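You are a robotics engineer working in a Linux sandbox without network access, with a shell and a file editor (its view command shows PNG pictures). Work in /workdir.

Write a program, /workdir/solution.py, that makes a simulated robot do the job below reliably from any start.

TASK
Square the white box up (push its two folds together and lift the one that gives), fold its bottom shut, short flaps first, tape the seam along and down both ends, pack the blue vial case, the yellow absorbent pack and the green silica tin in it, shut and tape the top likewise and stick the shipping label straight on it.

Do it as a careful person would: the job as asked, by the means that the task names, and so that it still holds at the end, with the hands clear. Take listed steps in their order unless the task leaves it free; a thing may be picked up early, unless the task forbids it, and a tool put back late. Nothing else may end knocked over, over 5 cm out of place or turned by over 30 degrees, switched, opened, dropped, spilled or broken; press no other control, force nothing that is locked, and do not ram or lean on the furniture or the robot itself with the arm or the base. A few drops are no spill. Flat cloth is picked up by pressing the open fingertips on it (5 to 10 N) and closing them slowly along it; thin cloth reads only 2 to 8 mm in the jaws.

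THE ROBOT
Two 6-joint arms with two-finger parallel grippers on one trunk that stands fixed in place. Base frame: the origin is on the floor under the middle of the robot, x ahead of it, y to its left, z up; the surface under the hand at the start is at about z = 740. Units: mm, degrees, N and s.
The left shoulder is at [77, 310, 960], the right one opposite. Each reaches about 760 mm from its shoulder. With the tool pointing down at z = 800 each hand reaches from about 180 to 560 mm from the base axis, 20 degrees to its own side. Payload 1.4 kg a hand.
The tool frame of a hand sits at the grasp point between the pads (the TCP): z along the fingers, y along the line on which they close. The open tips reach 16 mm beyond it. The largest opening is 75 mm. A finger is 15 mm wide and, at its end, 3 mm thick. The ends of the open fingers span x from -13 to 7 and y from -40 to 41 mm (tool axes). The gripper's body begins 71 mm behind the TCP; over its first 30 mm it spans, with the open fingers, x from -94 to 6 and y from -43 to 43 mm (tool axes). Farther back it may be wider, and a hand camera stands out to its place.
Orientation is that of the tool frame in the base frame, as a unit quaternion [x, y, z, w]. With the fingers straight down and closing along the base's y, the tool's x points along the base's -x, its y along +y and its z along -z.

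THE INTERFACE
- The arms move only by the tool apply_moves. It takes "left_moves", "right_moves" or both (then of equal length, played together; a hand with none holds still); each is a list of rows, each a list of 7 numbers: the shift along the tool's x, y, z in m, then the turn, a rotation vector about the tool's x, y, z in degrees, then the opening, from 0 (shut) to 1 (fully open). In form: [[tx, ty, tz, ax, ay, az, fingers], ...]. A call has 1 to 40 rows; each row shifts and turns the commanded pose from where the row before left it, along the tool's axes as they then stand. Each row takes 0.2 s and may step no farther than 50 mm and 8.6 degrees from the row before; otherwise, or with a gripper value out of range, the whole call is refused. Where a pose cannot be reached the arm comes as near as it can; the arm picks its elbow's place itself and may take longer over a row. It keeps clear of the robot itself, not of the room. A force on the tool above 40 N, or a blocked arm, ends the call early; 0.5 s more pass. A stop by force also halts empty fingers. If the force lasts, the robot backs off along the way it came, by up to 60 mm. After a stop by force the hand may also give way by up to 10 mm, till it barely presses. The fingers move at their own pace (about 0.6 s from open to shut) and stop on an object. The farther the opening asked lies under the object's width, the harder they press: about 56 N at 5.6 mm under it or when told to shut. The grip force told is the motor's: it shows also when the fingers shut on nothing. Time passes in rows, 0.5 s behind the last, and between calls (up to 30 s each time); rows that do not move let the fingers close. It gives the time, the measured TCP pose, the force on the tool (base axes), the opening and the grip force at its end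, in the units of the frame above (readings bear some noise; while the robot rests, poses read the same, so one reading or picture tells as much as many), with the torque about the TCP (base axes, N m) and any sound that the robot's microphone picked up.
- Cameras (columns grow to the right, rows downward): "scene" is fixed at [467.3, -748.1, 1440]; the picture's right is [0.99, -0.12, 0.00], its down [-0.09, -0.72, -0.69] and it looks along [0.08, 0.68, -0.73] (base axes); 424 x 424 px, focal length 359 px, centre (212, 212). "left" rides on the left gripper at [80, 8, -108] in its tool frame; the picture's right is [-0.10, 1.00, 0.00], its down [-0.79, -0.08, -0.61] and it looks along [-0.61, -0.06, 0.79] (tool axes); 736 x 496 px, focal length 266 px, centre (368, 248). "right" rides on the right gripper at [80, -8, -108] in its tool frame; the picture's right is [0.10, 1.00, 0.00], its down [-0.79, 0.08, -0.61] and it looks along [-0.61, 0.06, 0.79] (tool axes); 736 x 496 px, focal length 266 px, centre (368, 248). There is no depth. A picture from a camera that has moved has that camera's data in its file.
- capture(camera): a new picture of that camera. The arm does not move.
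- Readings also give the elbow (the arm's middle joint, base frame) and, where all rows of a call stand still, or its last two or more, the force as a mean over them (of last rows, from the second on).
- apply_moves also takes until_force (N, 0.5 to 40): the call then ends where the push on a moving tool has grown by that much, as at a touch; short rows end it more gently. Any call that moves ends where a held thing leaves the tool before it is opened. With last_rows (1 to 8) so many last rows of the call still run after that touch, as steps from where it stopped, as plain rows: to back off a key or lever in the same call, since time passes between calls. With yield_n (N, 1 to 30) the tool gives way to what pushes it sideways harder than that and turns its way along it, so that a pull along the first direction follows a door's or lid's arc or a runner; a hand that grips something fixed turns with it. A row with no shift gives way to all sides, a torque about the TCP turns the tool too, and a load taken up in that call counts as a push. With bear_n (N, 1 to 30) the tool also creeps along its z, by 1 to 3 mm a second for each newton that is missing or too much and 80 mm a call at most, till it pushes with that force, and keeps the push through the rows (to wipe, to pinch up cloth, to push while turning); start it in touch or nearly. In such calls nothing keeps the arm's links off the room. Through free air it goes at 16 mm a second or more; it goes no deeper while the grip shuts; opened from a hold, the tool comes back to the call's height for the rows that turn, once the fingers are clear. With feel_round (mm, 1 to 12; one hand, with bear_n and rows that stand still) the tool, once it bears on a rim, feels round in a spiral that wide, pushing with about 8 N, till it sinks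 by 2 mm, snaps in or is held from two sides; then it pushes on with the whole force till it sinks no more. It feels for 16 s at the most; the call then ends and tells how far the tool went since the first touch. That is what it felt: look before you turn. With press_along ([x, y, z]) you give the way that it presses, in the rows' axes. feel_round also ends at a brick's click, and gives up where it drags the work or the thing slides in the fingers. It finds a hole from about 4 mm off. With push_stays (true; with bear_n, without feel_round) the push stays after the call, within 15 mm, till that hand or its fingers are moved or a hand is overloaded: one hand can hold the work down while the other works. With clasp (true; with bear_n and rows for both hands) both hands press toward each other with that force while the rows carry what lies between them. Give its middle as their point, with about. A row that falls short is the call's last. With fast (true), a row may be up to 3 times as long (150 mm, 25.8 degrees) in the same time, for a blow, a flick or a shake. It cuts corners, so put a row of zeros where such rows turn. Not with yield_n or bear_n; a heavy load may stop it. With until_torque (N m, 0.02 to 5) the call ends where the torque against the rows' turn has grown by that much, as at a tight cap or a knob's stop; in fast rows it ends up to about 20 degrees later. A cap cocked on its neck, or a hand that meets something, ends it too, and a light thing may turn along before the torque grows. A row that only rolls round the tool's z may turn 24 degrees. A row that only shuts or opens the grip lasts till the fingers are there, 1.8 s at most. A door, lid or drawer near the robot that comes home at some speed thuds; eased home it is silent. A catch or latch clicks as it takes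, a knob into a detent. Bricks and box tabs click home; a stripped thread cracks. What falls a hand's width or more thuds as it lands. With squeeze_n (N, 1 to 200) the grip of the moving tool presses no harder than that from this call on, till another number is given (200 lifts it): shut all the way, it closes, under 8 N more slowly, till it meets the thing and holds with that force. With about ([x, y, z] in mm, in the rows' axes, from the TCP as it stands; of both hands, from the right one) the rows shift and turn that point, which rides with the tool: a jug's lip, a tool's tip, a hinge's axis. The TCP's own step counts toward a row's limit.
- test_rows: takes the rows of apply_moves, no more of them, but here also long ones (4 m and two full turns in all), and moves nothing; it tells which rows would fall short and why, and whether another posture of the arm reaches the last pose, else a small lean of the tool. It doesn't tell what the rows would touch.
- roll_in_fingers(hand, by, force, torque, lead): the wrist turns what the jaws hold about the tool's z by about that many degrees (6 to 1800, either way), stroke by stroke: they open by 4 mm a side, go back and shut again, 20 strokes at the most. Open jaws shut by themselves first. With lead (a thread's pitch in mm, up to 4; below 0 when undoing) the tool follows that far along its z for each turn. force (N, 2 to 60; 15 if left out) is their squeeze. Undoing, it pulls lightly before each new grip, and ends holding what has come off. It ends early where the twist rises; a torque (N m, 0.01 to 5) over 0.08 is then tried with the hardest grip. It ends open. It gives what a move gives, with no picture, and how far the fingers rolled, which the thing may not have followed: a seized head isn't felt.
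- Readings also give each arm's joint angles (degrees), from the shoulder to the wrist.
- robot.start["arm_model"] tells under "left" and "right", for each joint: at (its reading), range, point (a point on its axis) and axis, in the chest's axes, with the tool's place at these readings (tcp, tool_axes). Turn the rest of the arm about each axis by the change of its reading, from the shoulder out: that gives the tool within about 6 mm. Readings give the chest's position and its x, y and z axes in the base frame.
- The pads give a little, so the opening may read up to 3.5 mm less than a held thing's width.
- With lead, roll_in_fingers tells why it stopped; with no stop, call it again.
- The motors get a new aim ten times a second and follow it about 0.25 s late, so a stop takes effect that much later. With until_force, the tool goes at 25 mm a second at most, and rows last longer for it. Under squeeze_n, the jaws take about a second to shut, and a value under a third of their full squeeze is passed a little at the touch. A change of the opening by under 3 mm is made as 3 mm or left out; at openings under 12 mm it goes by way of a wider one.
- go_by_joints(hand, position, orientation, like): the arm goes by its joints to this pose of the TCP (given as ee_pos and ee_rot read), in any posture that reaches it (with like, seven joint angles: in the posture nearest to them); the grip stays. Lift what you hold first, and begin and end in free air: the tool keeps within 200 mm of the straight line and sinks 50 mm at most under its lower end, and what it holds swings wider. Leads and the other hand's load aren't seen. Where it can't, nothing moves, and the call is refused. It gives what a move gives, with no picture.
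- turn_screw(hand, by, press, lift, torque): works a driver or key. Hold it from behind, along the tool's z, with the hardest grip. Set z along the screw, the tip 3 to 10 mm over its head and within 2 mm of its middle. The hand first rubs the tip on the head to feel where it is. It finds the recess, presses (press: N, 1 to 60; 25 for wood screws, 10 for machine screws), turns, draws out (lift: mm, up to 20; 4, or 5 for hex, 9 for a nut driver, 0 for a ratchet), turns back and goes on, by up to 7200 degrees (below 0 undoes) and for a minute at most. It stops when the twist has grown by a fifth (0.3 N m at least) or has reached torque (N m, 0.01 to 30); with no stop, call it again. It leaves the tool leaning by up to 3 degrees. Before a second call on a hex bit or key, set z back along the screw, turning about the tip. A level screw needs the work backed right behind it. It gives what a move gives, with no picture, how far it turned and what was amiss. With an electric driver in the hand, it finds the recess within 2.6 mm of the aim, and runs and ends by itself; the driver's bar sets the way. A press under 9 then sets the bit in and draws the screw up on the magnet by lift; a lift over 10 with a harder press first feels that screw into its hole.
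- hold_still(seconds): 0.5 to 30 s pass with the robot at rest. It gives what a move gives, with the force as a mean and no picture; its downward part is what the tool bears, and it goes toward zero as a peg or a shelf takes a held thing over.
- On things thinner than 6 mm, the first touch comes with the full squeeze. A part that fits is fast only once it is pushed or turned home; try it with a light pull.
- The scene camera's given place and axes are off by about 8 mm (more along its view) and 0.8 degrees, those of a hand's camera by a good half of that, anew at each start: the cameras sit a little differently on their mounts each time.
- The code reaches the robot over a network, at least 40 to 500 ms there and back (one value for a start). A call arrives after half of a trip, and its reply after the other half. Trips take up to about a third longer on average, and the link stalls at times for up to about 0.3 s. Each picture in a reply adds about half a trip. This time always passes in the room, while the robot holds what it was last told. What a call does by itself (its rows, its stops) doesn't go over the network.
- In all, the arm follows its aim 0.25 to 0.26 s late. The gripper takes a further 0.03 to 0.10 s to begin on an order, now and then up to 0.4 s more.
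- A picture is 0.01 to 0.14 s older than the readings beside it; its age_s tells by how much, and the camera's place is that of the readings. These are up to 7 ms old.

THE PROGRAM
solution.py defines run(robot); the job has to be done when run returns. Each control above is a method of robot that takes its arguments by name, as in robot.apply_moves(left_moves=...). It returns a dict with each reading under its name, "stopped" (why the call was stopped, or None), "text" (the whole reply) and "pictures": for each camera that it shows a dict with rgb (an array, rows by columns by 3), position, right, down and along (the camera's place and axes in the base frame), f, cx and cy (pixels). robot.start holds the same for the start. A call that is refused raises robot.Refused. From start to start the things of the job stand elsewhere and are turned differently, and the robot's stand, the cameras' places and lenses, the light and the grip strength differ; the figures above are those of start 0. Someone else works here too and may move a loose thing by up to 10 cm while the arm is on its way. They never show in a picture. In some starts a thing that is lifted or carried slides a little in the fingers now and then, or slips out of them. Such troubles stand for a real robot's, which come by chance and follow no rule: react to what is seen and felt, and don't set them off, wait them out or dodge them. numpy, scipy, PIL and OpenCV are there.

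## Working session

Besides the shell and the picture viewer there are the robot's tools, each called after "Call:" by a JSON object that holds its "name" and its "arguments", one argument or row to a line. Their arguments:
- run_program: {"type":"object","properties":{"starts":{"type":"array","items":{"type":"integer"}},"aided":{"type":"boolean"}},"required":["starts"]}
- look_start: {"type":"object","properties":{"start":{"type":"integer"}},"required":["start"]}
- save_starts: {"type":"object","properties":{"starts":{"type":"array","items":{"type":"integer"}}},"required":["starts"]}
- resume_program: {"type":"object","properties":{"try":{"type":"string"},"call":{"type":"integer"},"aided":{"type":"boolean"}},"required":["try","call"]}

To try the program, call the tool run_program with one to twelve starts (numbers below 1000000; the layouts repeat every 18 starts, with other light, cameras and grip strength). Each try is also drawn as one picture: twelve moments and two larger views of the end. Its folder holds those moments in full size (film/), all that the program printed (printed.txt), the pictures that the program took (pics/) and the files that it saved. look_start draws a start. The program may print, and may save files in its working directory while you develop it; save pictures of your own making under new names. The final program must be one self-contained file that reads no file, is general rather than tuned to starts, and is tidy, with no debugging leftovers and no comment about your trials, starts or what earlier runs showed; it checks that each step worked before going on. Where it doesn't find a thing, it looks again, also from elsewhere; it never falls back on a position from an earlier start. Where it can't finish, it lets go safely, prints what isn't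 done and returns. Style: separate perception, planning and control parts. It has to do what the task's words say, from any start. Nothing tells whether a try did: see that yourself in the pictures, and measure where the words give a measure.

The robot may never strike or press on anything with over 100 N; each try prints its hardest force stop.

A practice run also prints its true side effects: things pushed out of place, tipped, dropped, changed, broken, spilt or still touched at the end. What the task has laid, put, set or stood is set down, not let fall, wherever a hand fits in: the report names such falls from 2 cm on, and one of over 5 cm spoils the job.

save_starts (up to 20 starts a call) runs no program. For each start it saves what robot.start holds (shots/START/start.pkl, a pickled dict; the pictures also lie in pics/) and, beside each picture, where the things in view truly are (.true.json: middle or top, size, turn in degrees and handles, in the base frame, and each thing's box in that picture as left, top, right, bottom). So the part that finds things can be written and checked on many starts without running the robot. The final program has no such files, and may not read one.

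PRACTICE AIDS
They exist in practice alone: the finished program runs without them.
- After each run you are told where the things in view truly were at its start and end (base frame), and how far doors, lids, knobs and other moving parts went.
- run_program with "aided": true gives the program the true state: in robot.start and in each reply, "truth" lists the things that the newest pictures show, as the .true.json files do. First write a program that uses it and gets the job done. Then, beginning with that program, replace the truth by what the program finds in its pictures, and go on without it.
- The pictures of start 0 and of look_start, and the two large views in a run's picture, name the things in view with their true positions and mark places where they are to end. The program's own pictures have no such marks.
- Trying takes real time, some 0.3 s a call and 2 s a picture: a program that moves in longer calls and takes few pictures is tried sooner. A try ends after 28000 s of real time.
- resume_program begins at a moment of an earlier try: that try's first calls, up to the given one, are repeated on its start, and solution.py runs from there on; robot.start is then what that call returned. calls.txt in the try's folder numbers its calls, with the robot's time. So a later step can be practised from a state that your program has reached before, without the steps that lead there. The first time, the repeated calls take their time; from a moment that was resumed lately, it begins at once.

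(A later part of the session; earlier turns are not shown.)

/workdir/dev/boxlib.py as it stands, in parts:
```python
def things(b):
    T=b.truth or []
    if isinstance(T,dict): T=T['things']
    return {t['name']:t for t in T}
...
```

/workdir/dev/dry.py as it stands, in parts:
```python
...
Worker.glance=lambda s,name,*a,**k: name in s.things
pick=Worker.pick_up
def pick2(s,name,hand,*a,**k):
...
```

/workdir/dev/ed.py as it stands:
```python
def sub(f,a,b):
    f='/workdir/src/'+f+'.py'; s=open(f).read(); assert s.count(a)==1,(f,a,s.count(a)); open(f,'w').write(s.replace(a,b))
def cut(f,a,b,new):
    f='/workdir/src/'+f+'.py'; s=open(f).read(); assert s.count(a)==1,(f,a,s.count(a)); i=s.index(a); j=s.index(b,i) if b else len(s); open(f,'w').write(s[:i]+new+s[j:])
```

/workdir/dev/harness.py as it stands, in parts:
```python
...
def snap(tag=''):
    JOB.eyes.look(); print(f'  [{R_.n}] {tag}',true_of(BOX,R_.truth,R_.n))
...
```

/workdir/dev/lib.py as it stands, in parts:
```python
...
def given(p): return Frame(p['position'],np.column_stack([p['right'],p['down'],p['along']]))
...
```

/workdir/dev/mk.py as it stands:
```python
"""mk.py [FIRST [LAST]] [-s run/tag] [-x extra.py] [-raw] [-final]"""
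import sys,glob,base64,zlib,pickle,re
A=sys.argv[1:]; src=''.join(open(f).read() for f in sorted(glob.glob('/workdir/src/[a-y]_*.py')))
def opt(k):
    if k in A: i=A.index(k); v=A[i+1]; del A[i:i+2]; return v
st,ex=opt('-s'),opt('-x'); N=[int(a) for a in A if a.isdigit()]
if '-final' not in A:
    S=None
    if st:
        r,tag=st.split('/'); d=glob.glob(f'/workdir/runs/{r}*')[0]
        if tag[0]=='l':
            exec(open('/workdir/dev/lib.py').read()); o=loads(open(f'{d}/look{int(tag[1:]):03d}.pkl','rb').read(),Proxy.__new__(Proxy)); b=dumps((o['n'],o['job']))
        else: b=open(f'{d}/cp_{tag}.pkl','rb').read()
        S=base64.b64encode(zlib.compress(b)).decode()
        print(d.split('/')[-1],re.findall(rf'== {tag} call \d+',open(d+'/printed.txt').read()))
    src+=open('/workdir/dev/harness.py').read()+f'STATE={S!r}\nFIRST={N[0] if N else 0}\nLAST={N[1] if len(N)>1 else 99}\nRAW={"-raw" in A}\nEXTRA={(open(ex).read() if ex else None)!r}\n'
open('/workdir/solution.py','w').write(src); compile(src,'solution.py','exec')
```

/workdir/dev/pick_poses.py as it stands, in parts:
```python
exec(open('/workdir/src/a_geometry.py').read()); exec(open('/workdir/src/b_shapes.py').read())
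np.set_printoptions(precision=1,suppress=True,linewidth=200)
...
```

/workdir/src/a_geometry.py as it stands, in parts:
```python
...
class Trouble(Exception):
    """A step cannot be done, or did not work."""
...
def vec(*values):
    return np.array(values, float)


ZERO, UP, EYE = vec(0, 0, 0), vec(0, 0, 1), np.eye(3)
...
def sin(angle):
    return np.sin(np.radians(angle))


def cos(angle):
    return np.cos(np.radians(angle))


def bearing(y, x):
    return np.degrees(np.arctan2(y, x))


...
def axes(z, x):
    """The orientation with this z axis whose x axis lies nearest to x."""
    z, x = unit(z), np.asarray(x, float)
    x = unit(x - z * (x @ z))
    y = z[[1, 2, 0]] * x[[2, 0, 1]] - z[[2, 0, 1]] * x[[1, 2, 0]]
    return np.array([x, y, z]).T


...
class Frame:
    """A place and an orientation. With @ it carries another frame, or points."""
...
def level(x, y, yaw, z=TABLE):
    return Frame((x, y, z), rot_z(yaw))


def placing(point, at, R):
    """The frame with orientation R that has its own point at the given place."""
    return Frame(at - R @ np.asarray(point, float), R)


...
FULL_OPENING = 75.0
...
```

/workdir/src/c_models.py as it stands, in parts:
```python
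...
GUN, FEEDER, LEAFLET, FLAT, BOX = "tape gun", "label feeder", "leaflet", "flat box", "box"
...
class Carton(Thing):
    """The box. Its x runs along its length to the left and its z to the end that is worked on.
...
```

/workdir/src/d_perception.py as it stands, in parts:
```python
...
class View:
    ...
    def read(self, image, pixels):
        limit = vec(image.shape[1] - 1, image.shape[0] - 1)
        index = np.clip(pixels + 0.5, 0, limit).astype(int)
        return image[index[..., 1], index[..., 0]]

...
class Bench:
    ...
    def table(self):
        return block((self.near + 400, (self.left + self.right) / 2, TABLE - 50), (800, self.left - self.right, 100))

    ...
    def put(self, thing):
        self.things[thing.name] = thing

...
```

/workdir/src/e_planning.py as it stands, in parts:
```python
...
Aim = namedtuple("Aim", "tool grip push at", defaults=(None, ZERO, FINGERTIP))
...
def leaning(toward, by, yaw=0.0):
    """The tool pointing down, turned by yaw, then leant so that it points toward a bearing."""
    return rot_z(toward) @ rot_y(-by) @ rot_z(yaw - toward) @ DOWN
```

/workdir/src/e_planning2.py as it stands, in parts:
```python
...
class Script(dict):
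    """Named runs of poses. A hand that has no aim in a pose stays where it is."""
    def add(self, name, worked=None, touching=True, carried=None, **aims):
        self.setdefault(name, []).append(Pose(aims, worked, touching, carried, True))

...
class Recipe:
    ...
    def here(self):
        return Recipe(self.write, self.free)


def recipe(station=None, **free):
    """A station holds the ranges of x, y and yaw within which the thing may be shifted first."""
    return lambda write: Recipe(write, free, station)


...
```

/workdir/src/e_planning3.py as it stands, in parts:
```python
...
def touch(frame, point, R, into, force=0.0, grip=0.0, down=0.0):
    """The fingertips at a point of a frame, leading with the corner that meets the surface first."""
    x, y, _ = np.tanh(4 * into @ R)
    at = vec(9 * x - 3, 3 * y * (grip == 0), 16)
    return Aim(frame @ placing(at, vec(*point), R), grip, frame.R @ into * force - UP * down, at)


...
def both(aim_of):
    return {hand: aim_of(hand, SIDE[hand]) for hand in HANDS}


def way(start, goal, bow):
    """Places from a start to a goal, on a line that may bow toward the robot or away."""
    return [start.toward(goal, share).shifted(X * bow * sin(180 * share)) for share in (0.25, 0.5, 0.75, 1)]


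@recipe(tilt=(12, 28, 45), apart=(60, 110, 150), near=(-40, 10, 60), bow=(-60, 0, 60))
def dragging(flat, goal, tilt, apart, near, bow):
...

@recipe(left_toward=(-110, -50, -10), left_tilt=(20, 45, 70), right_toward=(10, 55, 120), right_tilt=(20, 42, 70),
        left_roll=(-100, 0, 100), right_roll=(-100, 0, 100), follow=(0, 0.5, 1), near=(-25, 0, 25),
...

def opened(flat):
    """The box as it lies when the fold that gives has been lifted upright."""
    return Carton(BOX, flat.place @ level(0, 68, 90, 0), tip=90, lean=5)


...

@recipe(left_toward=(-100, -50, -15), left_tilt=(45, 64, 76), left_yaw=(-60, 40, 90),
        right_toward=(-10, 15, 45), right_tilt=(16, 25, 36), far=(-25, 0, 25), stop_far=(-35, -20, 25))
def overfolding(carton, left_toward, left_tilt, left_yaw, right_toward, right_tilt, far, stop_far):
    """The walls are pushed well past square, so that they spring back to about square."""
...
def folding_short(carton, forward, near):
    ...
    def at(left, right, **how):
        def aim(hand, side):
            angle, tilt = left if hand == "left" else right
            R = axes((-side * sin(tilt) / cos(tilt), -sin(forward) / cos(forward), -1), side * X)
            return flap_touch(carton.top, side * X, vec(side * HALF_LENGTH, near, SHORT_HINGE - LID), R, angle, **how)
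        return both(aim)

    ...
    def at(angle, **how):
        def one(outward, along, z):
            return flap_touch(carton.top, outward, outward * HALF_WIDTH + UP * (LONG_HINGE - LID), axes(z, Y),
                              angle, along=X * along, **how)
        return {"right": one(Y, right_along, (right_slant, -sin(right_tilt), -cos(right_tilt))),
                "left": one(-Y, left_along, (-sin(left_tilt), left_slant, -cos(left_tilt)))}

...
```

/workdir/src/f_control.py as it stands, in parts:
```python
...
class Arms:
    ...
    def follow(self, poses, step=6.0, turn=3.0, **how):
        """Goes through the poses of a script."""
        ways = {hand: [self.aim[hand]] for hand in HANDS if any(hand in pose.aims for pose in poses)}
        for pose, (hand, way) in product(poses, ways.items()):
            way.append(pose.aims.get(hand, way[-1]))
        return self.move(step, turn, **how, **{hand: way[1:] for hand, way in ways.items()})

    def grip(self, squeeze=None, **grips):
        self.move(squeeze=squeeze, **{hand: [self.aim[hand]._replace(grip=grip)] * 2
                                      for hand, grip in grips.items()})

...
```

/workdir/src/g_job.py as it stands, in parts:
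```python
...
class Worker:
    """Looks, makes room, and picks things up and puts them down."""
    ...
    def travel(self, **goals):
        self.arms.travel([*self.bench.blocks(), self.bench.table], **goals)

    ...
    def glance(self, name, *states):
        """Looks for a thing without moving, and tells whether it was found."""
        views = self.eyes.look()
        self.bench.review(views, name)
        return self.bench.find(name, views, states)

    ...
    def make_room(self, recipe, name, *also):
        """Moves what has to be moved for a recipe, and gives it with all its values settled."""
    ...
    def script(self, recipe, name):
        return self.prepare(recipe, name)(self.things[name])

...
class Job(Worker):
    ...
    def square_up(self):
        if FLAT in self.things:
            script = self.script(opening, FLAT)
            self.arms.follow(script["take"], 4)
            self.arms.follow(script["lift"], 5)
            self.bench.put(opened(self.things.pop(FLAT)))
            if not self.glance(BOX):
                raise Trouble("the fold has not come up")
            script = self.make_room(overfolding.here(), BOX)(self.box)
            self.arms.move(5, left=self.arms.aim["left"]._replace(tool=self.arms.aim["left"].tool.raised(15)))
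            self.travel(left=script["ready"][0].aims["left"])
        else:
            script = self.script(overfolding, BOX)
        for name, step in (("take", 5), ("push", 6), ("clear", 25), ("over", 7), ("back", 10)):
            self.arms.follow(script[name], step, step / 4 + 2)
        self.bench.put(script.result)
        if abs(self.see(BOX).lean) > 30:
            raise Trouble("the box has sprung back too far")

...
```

View /workdir/v/a.png

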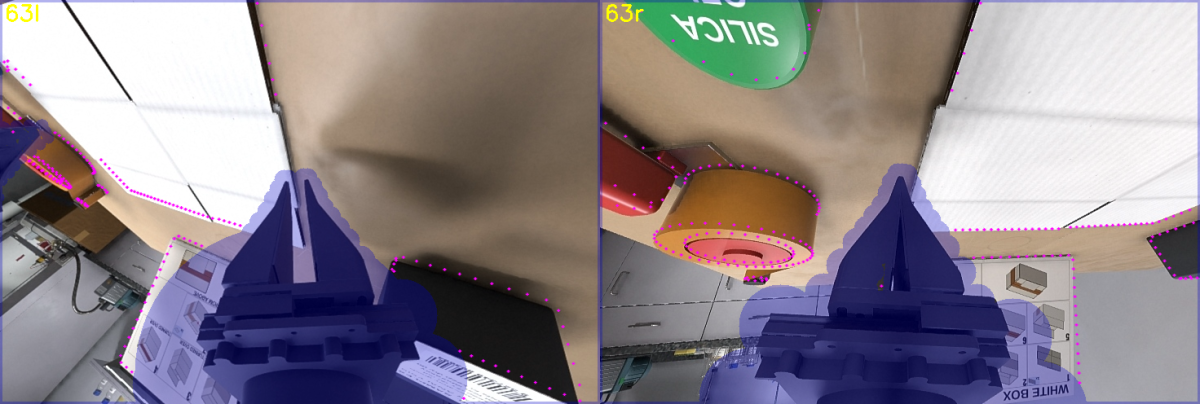

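```bash
cd /workdir; export OMP_NUM_THREADS=1; PYTHONPATH=dev python - <<'E'
from ed import *
sub('f_control','    def grip(self, squeeze=None, **grips):\n','    def grip(self, squeeze=200, **grips):\n')
sub('g_job','''            self.arms.follow(script["lift"], 5)
''','''            self.glance(FLAT)
            self.arms.follow(script["lift"][:1], 5)
            self.arms.follow(script["lift"][1:], 5)
''')
E
python dev/mk.py 1 4 -s 058/1
```

```text
058_start4 ['== 1 call 29']
```

Call:
{"name": "resume_program", "arguments": {
  "try": "058_start4",
  "call": 29,
  "aided": true
}}

```text
start 4: the program ran to its end; ended at 129 s after 45 calls; force stops 0; side effects: parcel back is still touched; parcel left is still touched; picture: runs/060_start4/film.png
truly, at the start (base frame, mm): white box middle [495.0, -25.0, 742.0], turned -90.0 degrees; blue vial case middle [490.0, 277.0, 759.0], turned 91.0 degrees; white box inside top [450.0, -25.0, 818.0], turned -90.0 degrees; yellow absorbent pack middle [490.0, 149.0, 755.0], turned -100.0 degrees; green silica tin middle [400.0, -365.0, 758.0], turned -90.0 degrees; shipping label middle [615.0, 240.0, 815.0], turned -90.0 degrees; white box back bottom flap middle [406.0, -175.0, 751.0], turned to 0.0 degrees (shut 90.0, open 0.0); white box right bottom flap middle [410.0, -210.0, 744.0], turned to -0.0 degrees (shut 90.0, open 0.0); white box front bottom flap middle [406.0, -25.0, 742.0], turned to 0.0 degrees (shut 90.0, open 0.0); white box left bottom flap middle [410.0, 10.0, 748.0], turned to 0.0 degrees (shut 90.0, open 0.0); white box back wall middle [495.0, -175.0, 751.0], turned to 178.0 degrees (shut 90.0, open 0.0); white box left wall middle [495.0, 10.0, 748.0], turned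 to 2.0 degrees (shut 90.0, open 0.0); white box right wall middle [495.0, -210.0, 744.0], turned to 2.0 degrees (shut 90.0, open 0.0); label feeder middle [641.0, 240.0, 777.0], turned -90.0 degrees; white box left top flap middle [580.0, 10.0, 748.0], turned to 0.0 degrees (shut 90.0, open 0.0); white box back top flap middle [584.0, -175.0, 751.0], turned to 0.0 degrees (shut 90.0, open 0.0)
truly, at the end (base frame, mm): white box middle [502.0, -15.0, 786.0], turned -92.0 degrees; white box inside top [458.0, 17.0, 856.0], turned -92.0 degrees; green silica tin middle [400.0, -365.0, 758.0], turned -90.0 degrees; white box left wall middle [503.0, 20.0, 778.0], turned to 2.0 degrees (shut 90.0, open 0.0); white box right wall middle [497.0, -183.0, 862.0], turned to 2.0 degrees (shut 90.0, open 0.0); white box right bottom flap middle [412.0, -181.0, 862.0], turned to -0.0 degrees (shut 90.0, open 0.0); white box left bottom flap middle [418.0, 23.0, 777.0], turned to 0.0 degrees (shut 90.0, open 0.0); white box back wall middle [498.0, -148.0, 854.0], turned to 178.0 degrees (shut 90.0, open 0.0); white box left top flap middle [588.0, 18.0, 778.0], turned to 0.0 degrees (shut 90.0, open 0.0); white box right top flap middle [582.0, -186.0, 862.0], turned to -0.0 degrees (shut 90.0, open 0.0); white box back bottom flap middle [409.0, -146.0, 854.0], turned to 0.0 degrees (shut 90.0, open 0.0); white box front bottom flap middle [413.0, -12.0, 785.0], turned to 0.0 degrees (shut 90.0, open 0.0); white box front top flap middle [591.0, -17.0, 786.0], turned to 0.0 degrees (shut 90.0, open 0.0); white box back top flap middle [587.0, -151.0, 854.0], turned to 0.0 degrees (shut 90.0, open 0.0); label feeder middle [641.0, 240.0, 777.0], turned -90.0 degrees; red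 tape gun middle [529.0, -446.0, 769.0], turned 10.0 degrees
truly, parts that move: white box back bottom flap turns from 90 (shut) to 0 (open) degrees: 0 at the start, 0 to 0 on the way, 0 at the end; white box right bottom flap turns from 90 (shut) to 0 (open) degrees: -0 at the start, -0 to -0 on the way, -0 at the end; white box front bottom flap turns from 90 (shut) to 0 (open) degrees: 0 at the start, 0 to 0 on the way, 0 at the end; white box left bottom flap turns from 90 (shut) to 0 (open) degrees: 0 at the start, 0 to 0 on the way, 0 at the end; white box back wall turns from 90 (shut) to 0 (open) degrees: 178 at the start, 178 to 178 on the way, 178 at the end; white box left wall turns from 90 (shut) to 0 (open) degrees: 2 at the start, 2 to 2 on the way, 2 at the end; white box right wall turns from 90 (shut) to 0 (open) degrees: 2 at the start, 2 to 2 on the way, 2 at the end; white box left top flap turns from 90 (shut) to 0 (open) degrees: 0 at the start, 0 to 0 on the way, 0 at the end
== 1 call 29 t=0
   square the box up
 opening  w3.1 2s ['case', 'pack'] feeder/0@take1=3
 setting_aside  w1.4 0s  
 opening  w3.2 1s ['pack'] feeder/0@take1=3
 setting_aside  w0.2 0s  
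  [48] t pack (487,157,-99) T (490,149,-100) z755 1s
  [59] t pack (370,571,-83) T (382,564,-84) z755 0s
 opening  w3.2 0s  feeder/0@take1=3
  [63] l case NOT FOUND, guess (429,456,-85) T (440,450,92) z759 1s
  [63] t pack NOT FOUND, guess (370,571,-83) T (382,564,-84) z755 0s
  [63] at box (497,-98,1) T (495,-100,0) 0s
  [68] l case NOT FOUND, guess (429,456,-85) T (440,450,92) z759 1s
  [68] at box (497,-98,1) T (495,-100,0) 0s
  [74] box NOT FOUND, guess (495,-30,91) tip90 lean5 [0,0,0,0] T (500,-82,88) z820 tip90 wall2  4s
ERR Trouble('the fold has not come up') ['square_up:2112']
== err call 74 t=128
```

```bash
cd /workdir; tail -n 32 $(dev/last)/moves.txt | cut -c1-250
```

```text
30 prepare 24r | l at [486 306 824] off [0. 0.1 1.2] 0d ask [0 0 0] push [0 -1 -1] F [-4 -1 1] w 75.0 | r at [319 -222 984] off [-0.9 0.2 -1. ] 0d ask [0 0 0] push [-1 0 2] F [0 0 1] w 75.0
34 prepare 1r | l at [485 304 824] off [-0.5 0.4 -0.3] 0d ask [0 0 0] push [0 0 0] F [2 1 -1] w 75.0 | r at [319 -222 984] off [-0.9 0.2 -1. ] 0d ask [0 0 0] push [-1 0 2] F [1 1 1] w 75.0
35 pick_up 8r | l at [486 277 754] off [-0.1 1.5 0.5] 0d ask [0 0 0] push [0 -2 -1] F [-1 0 2] w 75.0
36 pick_up 2r | l at [486 277 754] off [-0. -0.8 -0. ] 0d ask [0 0 0] push [0 0 1] F [3 1 0] w 49.9
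37 pick_up 2r | l at [486 277 774] off [-0.9 -0.2 -3.3] 0d ask [0 0 0] push [0 2 5] F [0 -1 -3] w 49.9
38 move_thing 12r | l at [430 449 774] off [-0.2 0. 1.3] 1d ask [0 0 0] push [0 -1 0] F [-3 -2 -2] w 49.9
39 put_down 4r | l at [430 449 754] off [-0.1 -0.3 1.6] 0d ask [0 0 0] push [0 -1 0] F [0 1 1] w 49.9
40 put_down 2r | l at [430 449 754] off [-1.1 -1. 0.2] 0d ask [0 0 0] push [0 0 1] F [2 2 0] w 74.9
41 put_down 7r | l at [429 477 824] off [-6.3 -9.1 0. ] 2d ask [0 0 0] push [0 5 5] F [-3 -6 -1] w 74.9
45 prepare 12r | l at [486 139 818] off [-1.6 -2. 2.1] 0d ask [0 0 0] push [0 0 -3] F [0 0 1] w 74.9 | r at [319 -222 984] off [-0.9 0.1 -0.6] 0d ask [0 0 0] push [0 0 1] F [0 0 0] w 75.0
49 prepare 1r | l at [485 142 818] off [-2.4 -1.8 -1.3] 0d ask [0 0 0] push [0 0 2] F [-1 0 -2] w 74.9 | r at [319 -222 984] off [-0.9 0.1 -0.6] 0d ask [0 0 0] push [0 0 1] F [0 0 0] w 75.0
50 pick_up 8r | l at [488 161 746] off [-0.2 -1. 0.7] 1d ask [0 0 0] push [0 0 -1] F [-3 1 2] w 74.9
51 pick_up 2r | l at [488 161 746] off [-0.4 -2.3 0.7] 0d ask [0 0 0] push [0 0 -1] F [-2 1 1] w 51.7
52 pick_up 6r | l at [488 161 801] off [-2. -2.6 -2. ] 0d ask [0 0 0] push [0 0 3] F [-2 1 -1] w 51.7
53 move_thing 24r | l at [369 579 801] off [-1.4 -2.5 1. ] 0d ask [0 0 0] push [0 0 -1] F [-3 -3 -1] w 51.7
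54 put_down 12r | l at [369 579 746] off [-0.7 -1.5 2.6] 0d ask [0 0 0] push [0 1 -5] F [-1 -1 1] w 51.7
55 put_down 2r | l at [369 579 746] off [-2.4 -4.1 0.7] 1d ask [0 0 0] push [0 1 -2] F [1 0 2] w 74.8
56 put_down 7r | l at [372 559 818] off [-0.9 -1.8 -2.6] 0d ask [0 0 0] push [-1 0 4] F [0 0 -2] w 74.8
60 prepare 20r | l at [492 109 774] off [-3.1 -2.5 1.6] 0d ask [0 0 0] push [0 0 0] F [-3 1 1] w 0.0 | r at [497 -302 775] off [-3.1 1.6 0.9] 1d ask [0 0 0] push [1 0 -3] F [-4 1 1] w 0.0
64 prepare 1r | l at [493 106 774] off [-1.2 -1.6 1.3] 0d ask [0 0 0] push [0 0 -1] F [-4 1 1] w 0.0 | r at [497 -305 775] off [-2.4 2.5 0.6] 0d ask [0 0 0] push [1 0 -2] F [-4 1 1] w 0.0
65 square_up 13r | l at [495 87 740] off [-3.7 11.8 3.6] 2d ask [0 0 -2] push [2 -10 -14] F [-2 12 17] w 0.0 | r at [499 -286 740] off [-3.8 -10.5 1.5] 3d ask [0 0 -2] push [2 4 -9] F [-3 -5 14] w 0.0
69 square_up 7r | l at [495 87 740] off [-0.5 -23.1 12.4] 5d ask [0 -20 -2] push [0 -12 -2] F [-1 10 3] w 0.0 | r at [499 -286 740] off [-3. -1.5 2.2] 2d ask [0 20 -2] push [2 22 -9] F [-5 -20 11] w 0.0
71 square_up 46r | l at [495 87 740] off [1.2 -0.2 5.1] 0d ask [0 0 -2] push [0 -3 -8] F [0 5 9] w 0.0 | r at [498 -141 883] off [-6.1 -92. 8.9] 23d ask [0 0 0] push [0 28 -11] F [-2 -27 11] w 0.0
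```

```bash
cd /workdir; cut -c1-210 runs/021_start4/printed.txt | head -32; for r in 002 003 004 005 006 007 008 009 010 011 012 013 014; do echo "== $r" $(grep -o "rw=[0-9]*" runs/${r}_start4/printed.txt | tr '\n' ' '); done
```

```text
   [1] box [503, -51, 742] yaw -90 tilt 0; bw=178[503, -201, 751] gun [529, -446, 769] yaw 10 tilt 0; lw=2 rw=2
in t=18.3 | l p=[499.9 71.9 753.6] dp=[-3.1 3.9 0.6] push=[0.5 -2. -2.3] w=0.0 | r p=[501.3 -317.1 767.4] dp=[-0.3 4.7 3.7] push=[0.3 -1.9 -1.2] w=19.8
push t=20.4 | l p=[502.8 54.8 757.1] dp=[-0.2 -13.2  4.1] push=[0.7 -14.5  0.9] w=0.0 | r p=[500.6 -309.1 769.4] dp=[-1. 12.7 5.8] push=[-0.2 13.6 1.6] w=20.7
   [2] box [504, -53, 742] yaw -90 tilt 0; bw=178[503, -203, 751] gun [529, -447, 771] yaw 9 tilt 6; lw=2 rw=2
a12 t=22.3 | r p=[499.7 -309.3 788.7] dp=[-1.9 9.3 1.1] push=[-0.4 8.2 3.8] w=20.5
   [3] box [504, -54, 747] yaw -90 tilt 3; bw=178[503, -203, 764] gun [530, -451, 769] yaw 9 tilt 0; lw=2 rw=2
a25 t=24.6 | r p=[497.4 -290.7 826. ] dp=[-4.2 17.2 6.2] push=[0.2 -2.2 3.2] w=20.0
   [4] box [504, -66, 743] yaw -90 tilt 0; bw=178[504, -216, 751] lw=2 rw=2
a45 t=27.4 | r p=[500.9 -269.5 865.4] dp=[-0.8 8.5 2.9] push=[0.4 -2.3 0.9] w=20.0
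   [5] box [504, -66, 742] yaw -90 tilt 0; bw=178[504, -216, 751] lw=2 rw=2
a70 t=30.5 | r p=[501.5 -222.7 896.6] dp=[-0.1 0.5 -0.8] push=[0.8 -1.3 0.2] w=20.0
   [6] box [504, -66, 742] yaw -90 tilt 0; bw=178[504, -216, 751] lw=2 rw=2
a96 t=33.8 | r p=[500.4 -155.8 905.3] dp=[-1.2 0.5 -0.3] push=[0.8 -1.1 -0.4] w=20.0
   [7] box [504, -66, 742] yaw -90 tilt 0; bw=178[504, -216, 751] lw=2 rw=2
press t=35.3 | r p=[500.9 -163.8 894.6] dp=[-0.7 -7.5 -11. ] push=[0.8 0.4 -2.2] w=20.0
   [8] box [504, -66, 742] yaw -90 tilt 0; bw=178[504, -216, 751] lw=2 rw=2
   [9] box [504, -66, 742] yaw -90 tilt 0; bw=178[504, -216, 751] lw=2 rw=2
SAVED state 37.6
over t=40.5 | r p=[499.6 -105.  874.8] dp=[-2.  -8.1 -11.5] push=[0.9 1.1 -2.5] w=20.0
   [10] box [504, -66, 742] yaw -90 tilt 0; bw=178[504, -216, 751] lw=2 rw=2
   [11] box [504, -66, 742] yaw -90 tilt 0; bw=178[504, -216, 751] lw=2 rw=2
   [12] box [504, -66, 742] yaw -90 tilt 0; bw=178[504, -216, 751] gun [530, -451, 769] yaw 9 tilt 0; lw=2 rw=2
over t=54.6 | r p=[498.7 -66.1 841.3] dp=[-2.9 -9.1 -11.5] push=[0.6 1.8 -3.3] w=20.0
   [13] box [504, -66, 742] yaw -90 tilt 0; bw=178[504, -216, 751] lw=2 rw=2
   [14] box [504, -66, 742] yaw -90 tilt 0; bw=178[504, -216, 751] lw=2 rw=2
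   [15] box [504, -66, 742] yaw -90 tilt 0; bw=178[504, -216, 751] gun [530, -451, 769] yaw 9 tilt 0; lw=2 rw=2
over t=71.8 | r p=[497.3 -39.8 796.6] dp=[-4.4 -8.9 -11.1] push=[0.4 1.7 -3.4] w=20.0
   [16] box [504, -66, 742] yaw -90 tilt 0; bw=178[504, -216, 751] lw=2 rw=2
   [17] box [504, -66, 742] yaw -90 tilt 0; bw=178[504, -216, 751] lw=2 rw=2
   [18] box [504, -66, 742] yaw -90 tilt 0; bw=178[504, -216, 751] gun [530, -451, 769] yaw 9 tilt 0; lw=2 rw=2
== 002
== 003
== 004
== 005
== 006 rw=2 rw=2 rw=2 rw=2 rw=2 rw=2
== 007 rw=2 rw=2 rw=2 rw=2
== 008 rw=2
== 009
== 010
== 011 rw=2 rw=2 rw=3 rw=6 rw=10 rw=17 rw=2 rw=3 rw=4 rw=7 rw=13 rw=24
== 012 rw=2 rw=12 rw=15 rw=34 rw=61 rw=78 rw=88 rw=99 rw=92 rw=82 rw=70 rw=58 rw=47 rw=37
== 013 rw=39 rw=39 rw=39
== 014 rw=2 rw=2 rw=2 rw=2 rw=2 rw=2 rw=2 rw=2 rw=2grep: runs/002_start4/printed.txt: No such file or directory
```

```bash
cd /workdir; for r in 011 012; do echo "== $r"; sed -n '/^def run/,$p' runs/${r}_start4/solution.py | cut -c1-200 | head -20; cut -c1-200 runs/${r}_start4/printed.txt | head -24; done
```

```text
== 011
def run(robot):
    b=Bot(robot)
    RL=tilt(-90,25,0); RR=tilt(70,37,0)
    for dz,F in ((5,20),(5,32)):
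        T=b.look(); y=T['white box back wall']['centre'][1]+150; x=T['white box back wall']['centre'][0]
        L=V(x,y+110,754); Rr=V(x,y-260,754+dz)
        b.verbose=False
        b.move(left=(L+V(0,14,20),RL,0),right=(Rr+V(0,-22,20),RR,0),tag='near')
        b.move(left=(L+V(0,14,-1),RL,0),right=(Rr+V(0,-20,0),RR,0),step=4,tag='down')
        b.verbose=True
        b.move(left=(L+V(0,7,-1),RL,0),right=(Rr+V(0,-12,0),RR,0),step=3,tag='in')
        for f in (5,F/2,F):
            b.move(left=(None,None,0,V(0,-f,-1)),right=(None,None,0,V(0,f,0)),tag='push')
        b.look()
        for z in (5,12,20,35):
            b.move(right=(Rr+V(0,-12,z),RR,0,V(0,F,F*z/370)),step=3,tag='up')
            b.look()
        b.verbose=False
        b.move(right=(Rr+V(0,-12,0),RR,0,V(0,F,0)),step=5,tag='up')
        b.move(left=(L+V(0,14,0),RL,0),right=(Rr+V(0,-20,0),RR,0),step=8,tag='back')
   [1] box [503, -51, 742] yaw -90 tilt 0; bw=178[503, -201, 751] gun [529, -446, 769] yaw 10 tilt 0; lw=2 rw=2
in t=17.4 | l p=[501.1 71.2 753.6] dp=[-1.9 5.2 0.6] push=[0.4 -2.6 -3. ] w=0.0 | r p=[502. -322.2 756.8] dp=[-1.  0.8 -2.2] push=[0.8 -1.4 2.2] w=0.0
push t=18.4 | l p=[502.4 62. 753.7] dp=[-0.6 -4.  0.7] push=[0.8 -3.5 -0.4] w=0.0 | r p=[501. -317.1 758.7] dp=[-2.  5.9 -0.3] push=[0.1 1.1 2.8] w=0.0
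push t=19.5 | l p=[502.1 60.1 754.5] dp=[-0.9 -5.9 1.5] push=[0.6 -7.7 -0.2] w=0.0 | r p=[499.2 -315.5 758.8] dp=[-3.8 7.5 -0.2] push=[0.3 5.3 3.4] w=0.0
push t=21.0 | l p=[502.1 57.3 755.4] dp=[-0.9 -8.7 2.4] push=[0.1 -16.1  0.6] w=0.0 | r p=[499. -312.3 760.5] dp=[-4. 10.7 1.5] push=[-0.2 14.3 3.6] w=0.0
   [2] box [503, -50, 742] yaw -90 tilt 0; bw=178[503, -200, 751] gun [529, -446, 769] yaw 10 tilt 0; lw=2 rw=2
up t=22.3 | r p=[498.8 -312.4 764. ] dp=[-4.2 10.6 -0. ] push=[-0.5 13.4 5.5] w=0.0
   [3] box [503, -50, 742] yaw -90 tilt 0; bw=177[503, -200, 754] gun [529, -446, 769] yaw 10 tilt 0; lw=3 rw=3
up t=23.8 | r p=[498.7 -312.  772.3] dp=[-4.3 11.  1.3] push=[0.1 14.2 4.5] w=0.0
   [4] box [503, -51, 742] yaw -90 tilt 0; bw=174[503, -200, 763] gun [529, -446, 769] yaw 10 tilt 0; lw=6 rw=6
up t=25.3 | r p=[499.2 -311.5 780.2] dp=[-3.8 11.5 1.2] push=[-0.3 13.5 5.5] w=0.0
   [5] box [503, -51, 742] yaw -90 tilt 0; bw=170[503, -199, 771] gun [529, -446, 769] yaw 10 tilt 0; lw=10 rw=10
up t=27.2 | r p=[498.9 -307.4 799.6] dp=[-4.1 15.6 5.6] push=[0.5 13.3 3.7] w=0.0
   [6] box [503, -51, 742] yaw -90 tilt 0; bw=163[503, -194, 790] gun [529, -446, 769] yaw 10 tilt 0; lw=17 rw=17
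   [7] box [504, -52, 742] yaw -90 tilt 0; bw=178[505, -202, 752] gun [529, -446, 769] yaw 10 tilt 0; lw=2 rw=2
in t=35.9 | l p=[501.6 66.4 753.7] dp=[-3.4 1.4 0.7] push=[1. -0. -1.7] w=0.0 | r p=[503.6 -321.7 757.5] dp=[-1.4 2.3 -1.5] push=[0.1 -2.4 2.3] w=0.0
push t=36.9 | l p=[502.4 63.4 754.1] dp=[-2.6 -1.6 1.1] push=[0.6 -3.6 -1.5] w=0.0 | r p=[503. -315.9 761.2] dp=[-2.  8.1 2.2] push=[0.1 1. 1.4] w=0.0
push t=38.4 | l p=[502.9 59.4 755. ] dp=[-2.1 -5.6 2. ] push=[0.8 -13.5 -0.8] w=0.0 | r p=[502. -312.6 761.9] dp=[-3. 11.4 2.9] push=[0.1 10.6 2.4] w=0.0
push t=40.3 | l p=[504.8 53.8 756.3] dp=[-0.2 -11.2  3.3] push=[0.6 -28.1  0.5] w=0.0 | r p=[501.7 -308.7 763.7] dp=[-3.3 15.3 4.7] push=[-0.1 25.6 3. ] w=0.0
   [8] box [507, -50, 742] yaw -91 tilt 0; bw=177[506, -199, 754] gun [529, -446, 769] yaw 10 tilt 0; lw=3 rw=3
up t=41.6 | r p=[501. -308.8 766.6] dp=[-4. 15.2 2.6] push=[-0.3 24.3 5.3] w=0.0
   [9] box [507, -50, 742] yaw -91 tilt 0; bw=176[505, -199, 756] gun [529, -446, 769] yaw 10 tilt 0; lw=4 rw=4
up t=43.1 | r p=[499.9 -308.4 774.6] dp=[-5.1 15.6 3.6] push=[0.1 24.8 5.1] w=0.0
   [10] box [507, -50, 742] yaw -91 tilt 0; bw=173[504, -199, 765] gun [529, -446, 769] yaw 10 tilt 0; lw=7 rw=7
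== 012
def run(robot):
    b=Bot(robot)
    RL=tilt(-90,30,0); RR=tilt(70,37,0)
    T=b.look(); y=T['white box back wall']['centre'][1]+150; x=T['white box back wall']['centre'][0]
    L=V(x,y+110,754); Rr=V(x,y-260,759)
    b.verbose=False
    b.move(left=(L+V(0,18,20),RL,0),right=(Rr+V(0,-22,20),RR,0),tag='near')
    b.move(left=(L+V(0,18,-1),RL,0),right=(Rr+V(0,-20,0),RR,0),step=4,tag='down')
    b.move(left=(L+V(0,9,-1),RL,0),right=(Rr+V(0,-12,0),RR,0),step=3,tag='in')
    F=20
    b.move(left=(None,None,0,V(0,-F,-1)),right=(None,None,0,V(0,F,0)),tag='push')
    b.verbose=True
    def arc(a): return V(x,y-110-150*np.cos(np.radians(a))-12,754+150*np.sin(np.radians(a)))
    for a,F in ((12,15),(25,8),(45,3),(65,0),(80,0),(90,0),(100,0)):
        b.move(left=(None,None,0,V(0,-F,-1)),right=(arc(a),RR,0,V(0,F,0)),step=6,tag=f'a{a}')
        b.look()
    b.save()
    for a in (90,80,70,60,50,40):
        b.move(right=(arc(a)+V(0,0,-8),RR,0),step=6,tag=f'a{a}')
        b.look()
   [1] box [503, -51, 742] yaw -90 tilt 0; bw=178[503, -201, 751] gun [529, -446, 769] yaw 10 tilt 0; lw=2 rw=2
a12 t=21.2 | l p=[502.7 59.8 754.7] dp=[-0.3 -8.2 1.7] push=[0.3 -10.5  1.3] w=0.0 | r p=[500.4 -311.2 784.8] dp=[-2.6 8.5 -0.4] push=[-0.1 9.2 4.3] w=0.0
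   [2] box [504, -50, 742] yaw -90 tilt 0; bw=168[504, -197, 776] gun [529, -446, 769] yaw 10 tilt 0; lw=12 rw=12
a25 t=23.5 | l p=[503.  62. 753.9] dp=[-0. -6.  0.9] push=[0.6 -4.9 0.6] w=0.0 | r p=[503. -306.8 815.6] dp=[-0.  2.2 -1.8] push=[-0.8 5.1 2.9] w=0.0
   [3] box [505, -50, 749] yaw -90 tilt 4; bw=165[505, -192, 800] gun [529, -446, 769] yaw 10 tilt 0; lw=15 rw=15
a45 t=26.2 | l p=[503.  63.5 753.3] dp=[-0. -4.5 0.3] push=[0.5 -0.4 0.6] w=0.0 | r p=[505.3 -285.4 854.4] dp=[2.3 -6.3 -5.7] push=[0. 3.8 2.8] w=0.0
   [4] box [506, -50, 747] yaw -90 tilt 3; bw=146[506, -170, 840] lw=34 rw=34
a65 t=28.9 | l p=[503.3 64.4 753.4] dp=[0.3 -3.6 0.4] push=[0.6 2.2 -0.2] w=0.0 | r p=[504.8 -241.2 886.1] dp=[1.8 -4.8 -3.8] push=[-0.1 0.6 1.3] w=0.0
   [5] box [506, -51, 743] yaw -90 tilt 0; bw=119[506, -125, 877] lw=61 rw=61
a80 t=31.2 | l p=[503.3 64.4 753.5] dp=[0.3 -3.6 0.5] push=[0.5 2.3 -0.3] w=0.0 | r p=[503.7 -201.7 901.4] dp=[0.7 -2.7 -0.3] push=[0.6 1.1 -1.7] w=0.0
   [6] box [505, -52, 743] yaw -90 tilt 0; bw=102[505, -85, 893] lw=78 rw=78
a90 t=33.2 | l p=[503.3 64.4 753.5] dp=[0.3 -3.6 0.5] push=[0.5 2.3 -0.3] w=0.0 | r p=[504.2 -175.2 905. ] dp=[1.2 -2.2 1. ] push=[1.1 2.1 -2.7] w=0.0
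   [7] box [506, -52, 743] yaw -90 tilt 1; bw=92[506, -58, 897] lw=88 rw=88
a100 t=35.1 | l p=[503.3 64.7 753.5] dp=[0.3 -3.3 0.5] push=[0.5 2.2 -0.4] w=0.0 | r p=[503.6 -149.9 904. ] dp=[0.6 -2.9 2.3] push=[1.6 3.7 -4.5] w=0.0
   [8] box [506, -54, 743] yaw -90 tilt 1; bw=81[506, -34, 896] ltf=1 lw=99 rw=99
SAVED state 35.1
a90 t=37.0 | r p=[504.6 -168.  903.6] dp=[1.6 5. 7.6] push=[1.3 0.4 -5.4] w=0.0
   [9] box [506, -54, 742] yaw -90 tilt 0; bw=88[506, -48, 895] ltf=1 lw=92 rw=92
a80 t=38.9 | r p=[504.2 -193.5 901.4] dp=[1.2 5.5 7.7] push=[1.  0.1 -5.2] w=0.0
   [10] box [506, -54, 742] yaw -90 tilt 0; bw=98[506, -75, 894] ltf=1 lw=82 rw=82
a70 t=40.8 | r p=[504.4 -221.  893.8] dp=[1.4 3.3 6.8] push=[1.2 1.4 -5.7] w=0.0
   [11] box [506, -52, 742] yaw -90 tilt 0; bw=110[506, -103, 886] ltf=1 lw=70 rw=70
a60 t=42.7 | r p=[504.7 -247.1 880.3] dp=[1.7 0.9 4.4] push=[0.4 1.3 -4.4] w=0.0
   [12] box [506, -51, 742] yaw -90 tilt 0; bw=122[506, -130, 873] ltf=1 lw=58 rw=58
```

```bash
cd /workdir; export OMP_NUM_THREADS=1; PYTHONPATH=dev python - <<'E'
from ed import *
P3='e_planning3'
cut(P3,'def opened(flat):','@recipe(left_toward=(-100, -50','''SLACK = 9.0


def opened(flat):
    """The box as it lies when the fold that gives has been lifted upright."""
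    return Carton(BOX, flat.place @ level(0, 68 + SLACK, 90, 0), tip=90, lean=5)


@recipe(station=((450, 500, 560), (-260, -100, 100), (-25, 0, 25)),
        left_toward=(-115, -90, -50), left_tilt=(15, 22, 36), right_toward=(-10, 15, 45), right_tilt=(14, 22, 34))
def opening(flat, force, left_toward, left_tilt, right_toward, right_tilt):
    """The right fingertip pushes its fold toward the other, and carries it up by friction.

    The box opens only if the left fingertip stays down on the table, against the lower layer.
    """
    def stop(force=0, down=6, raised=0):
        point = (0, 185 + SLACK, raised + 6 * sin(left_tilt))
        return touch(flat.place, point, leaning(left_toward, left_tilt), -Y, force, down=down)

    def fold(angle, force=0, gap=0, raised=0):
        point = (0, SLACK - 35 - 150 * cos(angle) - gap, max(6, 150 * sin(angle) - 3) + raised)
        return touch(flat.place, point, leaning(right_toward, right_tilt), Y, force)

    script = Script()
    script.add("ready", flat.model, left=stop(0, 0, 35), right=fold(0, 0, SLACK + 14, 30))
    script.add("take", flat.model, left=stop(0, 0), right=fold(0, 0, SLACK + 14))
    script.add("take", left=stop(), right=fold(0, 3))
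    for angle, share in ((0, 1), (12, 0.9), (25, 0.6), (45, 0.2)):
        script.add("lift", left=stop(force * share), right=fold(angle, force * share))
    script.add("raise", left=stop(0, 2), right=fold(70))
    script.add("raise", opened(flat).model, left=stop(0, 0), right=fold(88, gap=3, raised=-4))
    script.add("raise", left=stop(0, 0, 15))
    script.update({"next " + name: run for name, run in overfolding(opened(flat)).items()})
    return script


''')
cut('g_job','            script = self.script(opening, FLAT)','        else:','''            script = self.script(opening.given(force=20), FLAT)
            self.arms.follow(script["take"], 4)
            self.arms.follow(script["lift"][:1], 5)
            self.arms.follow(script["lift"][1:2], 5)
            snap()
            self.arms.follow(script["lift"][2:], 5)
            snap()
            self.arms.follow(script["raise"], 6)
            self.bench.put(opened(self.things.pop(FLAT)))
            if not self.glance(BOX):
                raise Trouble("the fold has not come up")
            script = self.make_room(overfolding.here(), BOX)(self.box)
            self.travel(left=script["ready"][0].aims["left"])
''')
s=open('dev/dry.py').read()
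s=s.replace("pick=Worker.pick_up","snap=lambda *a:0\npick=Worker.pick_up")
open('dev/dry.py','w').write(s)
E
timeout 20 python dev/dry.py r058 | head -12; python dev/mk.py 1 4 -s 060/l63
```

```text
315 -620 630 ['(496,-95,1)', '(487,284,-87)', '(488,155,-99)', '(406,-364,0)', '(571,-426,11)', '(638,249,1)', '(799,-88,0)']
START r058
== 1 square the box up 1 2
   here (496,-95,1) feeder/3@next clear16=5
 opening ->(544,-150,19) w2.4 13s  
 dragging  w0.0 0s  
 opening  w2.4 1s  
 overfolding  w2.4 0s  
== 2 stand the box on end 19 56
060_start4 []
```

Call:
{"name": "resume_program", "arguments": {
  "try": "060_start4",
  "call": 63,
  "aided": true
}}

```text
start 4: the program ran to its end; ended at 151 s after 30 calls; force stops 0; side effects: parcel back is still touched; parcel left is still touched; picture: runs/061_start4/film.png
truly, at the start (base frame, mm): white box middle [495.0, -25.0, 742.0], turned -90.0 degrees; blue vial case middle [490.0, 277.0, 759.0], turned 91.0 degrees; white box inside top [450.0, -25.0, 818.0], turned -90.0 degrees; yellow absorbent pack middle [490.0, 149.0, 755.0], turned -100.0 degrees; green silica tin middle [400.0, -365.0, 758.0], turned -90.0 degrees; shipping label middle [615.0, 240.0, 815.0], turned -90.0 degrees; white box back bottom flap middle [406.0, -175.0, 751.0], turned to 0.0 degrees (shut 90.0, open 0.0); white box right bottom flap middle [410.0, -210.0, 744.0], turned to -0.0 degrees (shut 90.0, open 0.0); white box front bottom flap middle [406.0, -25.0, 742.0], turned to 0.0 degrees (shut 90.0, open 0.0); white box left bottom flap middle [410.0, 10.0, 748.0], turned to 0.0 degrees (shut 90.0, open 0.0); white box back wall middle [495.0, -175.0, 751.0], turned to 178.0 degrees (shut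 90.0, open 0.0); white box left wall middle [495.0, 10.0, 748.0], turned to 2.0 degrees (shut 90.0, open 0.0); white box right wall middle [495.0, -210.0, 744.0], turned to 2.0 degrees (shut 90.0, open 0.0); label feeder middle [641.0, 240.0, 777.0], turned -90.0 degrees; white box left top flap middle [580.0, 10.0, 748.0], turned to 0.0 degrees (shut 90.0, open 0.0); white box back top flap middle [584.0, -175.0, 751.0], turned to 0.0 degrees (shut 90.0, open 0.0)
truly, at the end (base frame, mm): white box middle [526.0, 3.0, 783.0], turned -92.0 degrees; white box inside top [482.0, 34.0, 854.0], turned -92.0 degrees; green silica tin middle [400.0, -365.0, 758.0], turned -90.0 degrees; shipping label middle [615.0, 240.0, 815.0], turned -90.0 degrees; white box left wall middle [527.0, 38.0, 776.0], turned to 2.2 degrees (shut 90.0, open 0.0); white box right wall middle [518.0, -167.0, 856.0], turned to 2.1 degrees (shut 90.0, open 0.0); white box right bottom flap middle [434.0, -163.0, 856.0], turned to -0.0 degrees (shut 90.0, open 0.0); white box left bottom flap middle [442.0, 42.0, 776.0], turned to 0.0 degrees (shut 90.0, open 0.0); white box back wall middle [520.0, -132.0, 849.0], turned to 177.9 degrees (shut 90.0, open 0.0); white box left top flap middle [612.0, 34.0, 776.0], turned to 0.0 degrees (shut 90.0, open 0.0); white box right top flap middle [603.0, -170.0, 856.0], turned to -0.0 degrees (shut 90.0, open 0.0); white box back bottom flap middle [431.0, -128.0, 849.0], turned to 0.0 degrees (shut 90.0, open 0.0); white box front bottom flap middle [437.0, 7.0, 783.0], turned to 0.0 degrees (shut 90.0, open 0.0); white box front top flap middle [614.0, -1.0, 783.0], turned to 0.1 degrees (shut 90.0, open 0.0); white box back top flap middle [609.0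, -136.0, 849.0], turned to 0.0 degrees (shut 90.0, open 0.0); label feeder middle [641.0, 240.0, 777.0], turned -90.0 degrees
truly, parts that move: white box back bottom flap turns from 90 (shut) to 0 (open) degrees: 0 at the start, 0 to 0 on the way, 0 at the end; white box right bottom flap turns from 90 (shut) to 0 (open) degrees: -0 at the start, -0 to -0 on the way, -0 at the end; white box front bottom flap turns from 90 (shut) to 0 (open) degrees: 0 at the start, 0 to 0 on the way, 0 at the end; white box left bottom flap turns from 90 (shut) to 0 (open) degrees: 0 at the start, 0 to 0 on the way, 0 at the end; white box back wall turns from 90 (shut) to 0 (open) degrees: 178 at the start, 177.9 to 178 on the way, 177.9 at the end; white box left wall turns from 90 (shut) to 0 (open) degrees: 2 at the start, 2 to 2.2 on the way, 2.2 at the end; white box right wall turns from 90 (shut) to 0 (open) degrees: 2 at the start, 2 to 2.1 on the way, 2.1 at the end; white box left top flap turns from 90 (shut) to 0 (open) degrees: 0 at the start, 0 to 0 on the way, 0 at the end
== 1 call 63 t=0
   square the box up
 opening ->(522,-115,-1) w1.7 3s  
 dragging  w0.0 0s  
  [67] at box (499,-95,1) T (495,-100,0) 1s
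  [74] at box (522,-112,-2) T (518,-117,-2) 1s
 opening  w1.7 1s  
  [78] l case NOT FOUND, guess (429,456,-85) T (440,450,92) z759 1s
  [78] at box (523,-116,-1) T (518,-117,-2) 0s
  [85]  (520,-110,88) z756 tip91 wall2 
  [89]  (522,-102,89) z794 tip90 wall2 
  [93] box NOT FOUND, guess (524,-39,89) tip90 lean5 [0,0,0,0] T (523,-64,87) z816 tip90 wall2  5s
ERR Trouble('the fold has not come up') ['square_up:2125']
== err call 93 t=151
```

```bash
cd /workdir; tail -n 32 $(dev/last)/moves.txt | cut -c1-250
```

```text
64 prepare 8r | l at [489 13 800] off [-2.6 -0.9 -2.5] 1d ask [0 0 0] push [0 0 2] F [5 -3 -1] w 0.0 | r at [492 -203 800] off [-2.5 2.8 -0.6] 1d ask [0 0 0] push [0 -1 0] F [2 0 -1] w 0.0
68 prepare 1r | l at [491 13 800] off [-2. -2.5 -0.5] 1d ask [0 0 0] push [0 0 0] F [-2 1 -1] w 0.0 | r at [494 -203 800] off [-2.8 2.5 -0.2] 0d ask [0 0 0] push [0 0 -1] F [-3 -1 2] w 0.0
69 shift 10r | l at [487 15 751] off [-1.6 -2.7 2.6] 0d ask [0 0 0] push [2 -1 -4] F [-3 2 4] w 0.0 | r at [490 -205 751] off [-2.7 2.2 1. ] 0d ask [0 0 0] push [1 0 -4] F [0 0 3] w 0.0
70 shift 12r | l at [514 -5 751] off [-30. 17.2 -1.4] 8d ask [0 0 -10] push [9 -5 -24] F [-10 6 28] w 0.0 | r at [510 -225 751] off [-20.8 18.8 -0.9] 7d ask [0 0 -10] push [5 -4 -16] F [-8 3 21] w 0.0
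71 shift 12r | l at [514 -5 796] off [-0.2 -0.6 -1.7] 0d ask [0 0 0] push [-1 0 2] F [0 -1 -2] w 0.0 | r at [510 -225 796] off [-1.7 2.9 -2.5] 1d ask [0 0 0] push [-1 -1 4] F [1 0 -1] w 0.0
75 prepare 9r | l at [526 85 777] off [1.3 -0.9 1.7] 1d ask [0 0 0] push [0 -1 -1] F [-5 1 0] w 0.0 | r at [514 -314 776] off [-0.5 0.9 0.2] 1d ask [0 0 0] push [0 0 0] F [-3 0 1] w 0.0
79 prepare 1r | l at [523 81 777] off [-1.4 -0.6 -1.2] 0d ask [0 0 0] push [0 1 1] F [6 -1 -2] w 0.0 | r at [518 -318 776] off [-1.5 0.2 -0.4] 0d ask [0 0 0] push [-1 0 1] F [-3 0 1] w 0.0
80 square_up 15r | l at [525 78 743] off [-0.8 -1.1 1.2] 1d ask [0 0 -6] push [1 -1 -7] F [-3 2 9] w 0.0 | r at [521 -292 746] off [-2.6 5.5 -0.5] 1d ask [0 3 0] push [0 1 1] F [-2 -2 1] w 0.0
81 square_up 7r | l at [525 78 743] off [-0.8 -8. 4.2] 1d ask [0 -20 -6] push [0 -18 -6] F [-1 18 9] w 0.0 | r at [521 -292 746] off [-2.4 11.2 0.6] 2d ask [0 20 0] push [0 17 0] F [-4 -15 2] w 0.0
82 square_up 5r | l at [525 78 743] off [-1.1 -7.6 4. ] 1d ask [0 -18 -6] push [0 -16 -6] F [0 16 10] w 0.0 | r at [521 -289 768] off [-2.1 9.1 -2.4] 2d ask [0 18 0] push [-1 15 5] F [-1 -16 0] w 0.0
86 square_up 18r | l at [525 78 743] off [-0.6 -2.5 1.7] 1d ask [0 -4 -6] push [0 -4 -7] F [-4 6 9] w 0.0 | r at [521 -248 843] off [1.7 -21.2 -2.9] 6d ask [0 4 0] push [-2 11 3] F [-2 -10 1] w 0.0
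90 square_up 22r | l at [525 78 758] off [2.1 24.6 -10.8] 6d ask [0 0 0] push [-1 -9 1] F [0 11 3] w 0.0 | r at [522 -150 883] off [-4.7 -69.8 3.5] 18d ask [0 0 0] push [0 22 -7] F [-4 -18 7] w 0.0
```

```bash
cd /workdir; export OMP_NUM_THREADS=1; PYTHONPATH=dev python - <<'E'
from ed import *
P3='e_planning3'
cut(P3,'''        left_toward=(-115, -90, -50), left_tilt=(15, 22, 36), right_toward''','''    script = Script()
    script.add("ready", flat.model, left=stop(0, 0, 35)''','''        left_toward=(-115, -90, -50), left_tilt=(15, 22, 36), right_lean=(14, 18, 26), right_forward=(5, 16, 32))
def opening(flat, force, height, left_toward, left_tilt, right_lean, right_forward):
    """One open finger of the right hand pushes its fold toward the other, and carries it up by friction.

    The box opens only if both fingertips push on its lower layer.
    """
    def stop(force=0, down=6, raised=0):
        point = (0, 185 + SLACK, raised + 6 * sin(left_tilt))
        return touch(flat.place, point, leaning(left_toward, left_tilt), -Y, force, down=down)

    def fold(angle, force=0, gap=0, raised=0, grip=1.0):
        point = vec(0, SLACK - 35 - 150 * cos(angle) - gap, max(height, 150 * sin(angle) - 3) + raised)
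        R, tip = axes((tan(right_forward), tan(right_lean), -1), -X), vec(6, -grip * FULL_OPENING / 2, 16)
        return Aim(flat.place @ placing(tip, point, R), grip, flat.place.R @ Y * force, tip)

''')
sub(P3,'right=fold(88, gap=3, raised=-4))','right=fold(86, gap=5, raised=-5, grip=0.0))')
sub('a_geometry','def bearing(y, x):','def tan(angle):\n    return np.tan(np.radians(angle))\n\n\ndef bearing(y, x):')
sub(P3,'R = axes((-side * sin(tilt) / cos(tilt), -sin(forward) / cos(forward), -1), side * X)','R = axes((-side * tan(tilt), -tan(forward), -1), side * X)')
sub('g_job','opening.given(force=20)','opening.given(force=22, height=6.5)')
cut(P3,'@recipe(tilt=(12, 28, 45), apart','@recipe(left_toward=(-110, -50, -10)','''@recipe(tilt=(0, 14, 40), apart=(60, 110, 150), near=(-40, 10, 60), bow=(-60, 0, 60))
def dragging(flat, goal, tilt, apart, near, bow):
    """Two fingertips on top of the flat box slide it over the table."""
    def press(place, height, force=0, toward=None):
        def aim(hand, side):
            point = vec(-near, apart * side, 11 + height)
            aim = touch(Frame(), place @ point, leaning(-25 * side, tilt, -25 * side), -UP, force)
            drag = (toward or place) @ point - place @ point
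            return aim._replace(push=aim.push + drag / (np.linalg.norm(drag) + 1) * force * 0.6)
        return both(aim)

    script, places = Script(), [flat.place, *way(flat.place, goal, bow)]
    script.add("ready", flat.model, **press(flat.place, 45))
    for force in (0, 5):
        script.add("take", flat.model, **press(flat.place, 0, force))
    for place, toward in zip(places, [*places[1:], goal]):
        script.add("shift", flat.at(place).model, **press(place, 0, 5, toward))
    for height in (0, 45):
        script.add("leave", **press(goal, height))
    return script


''')
E
python dev/mk.py 1 4 -s 061/l78
```

```text
061_start4 []
```

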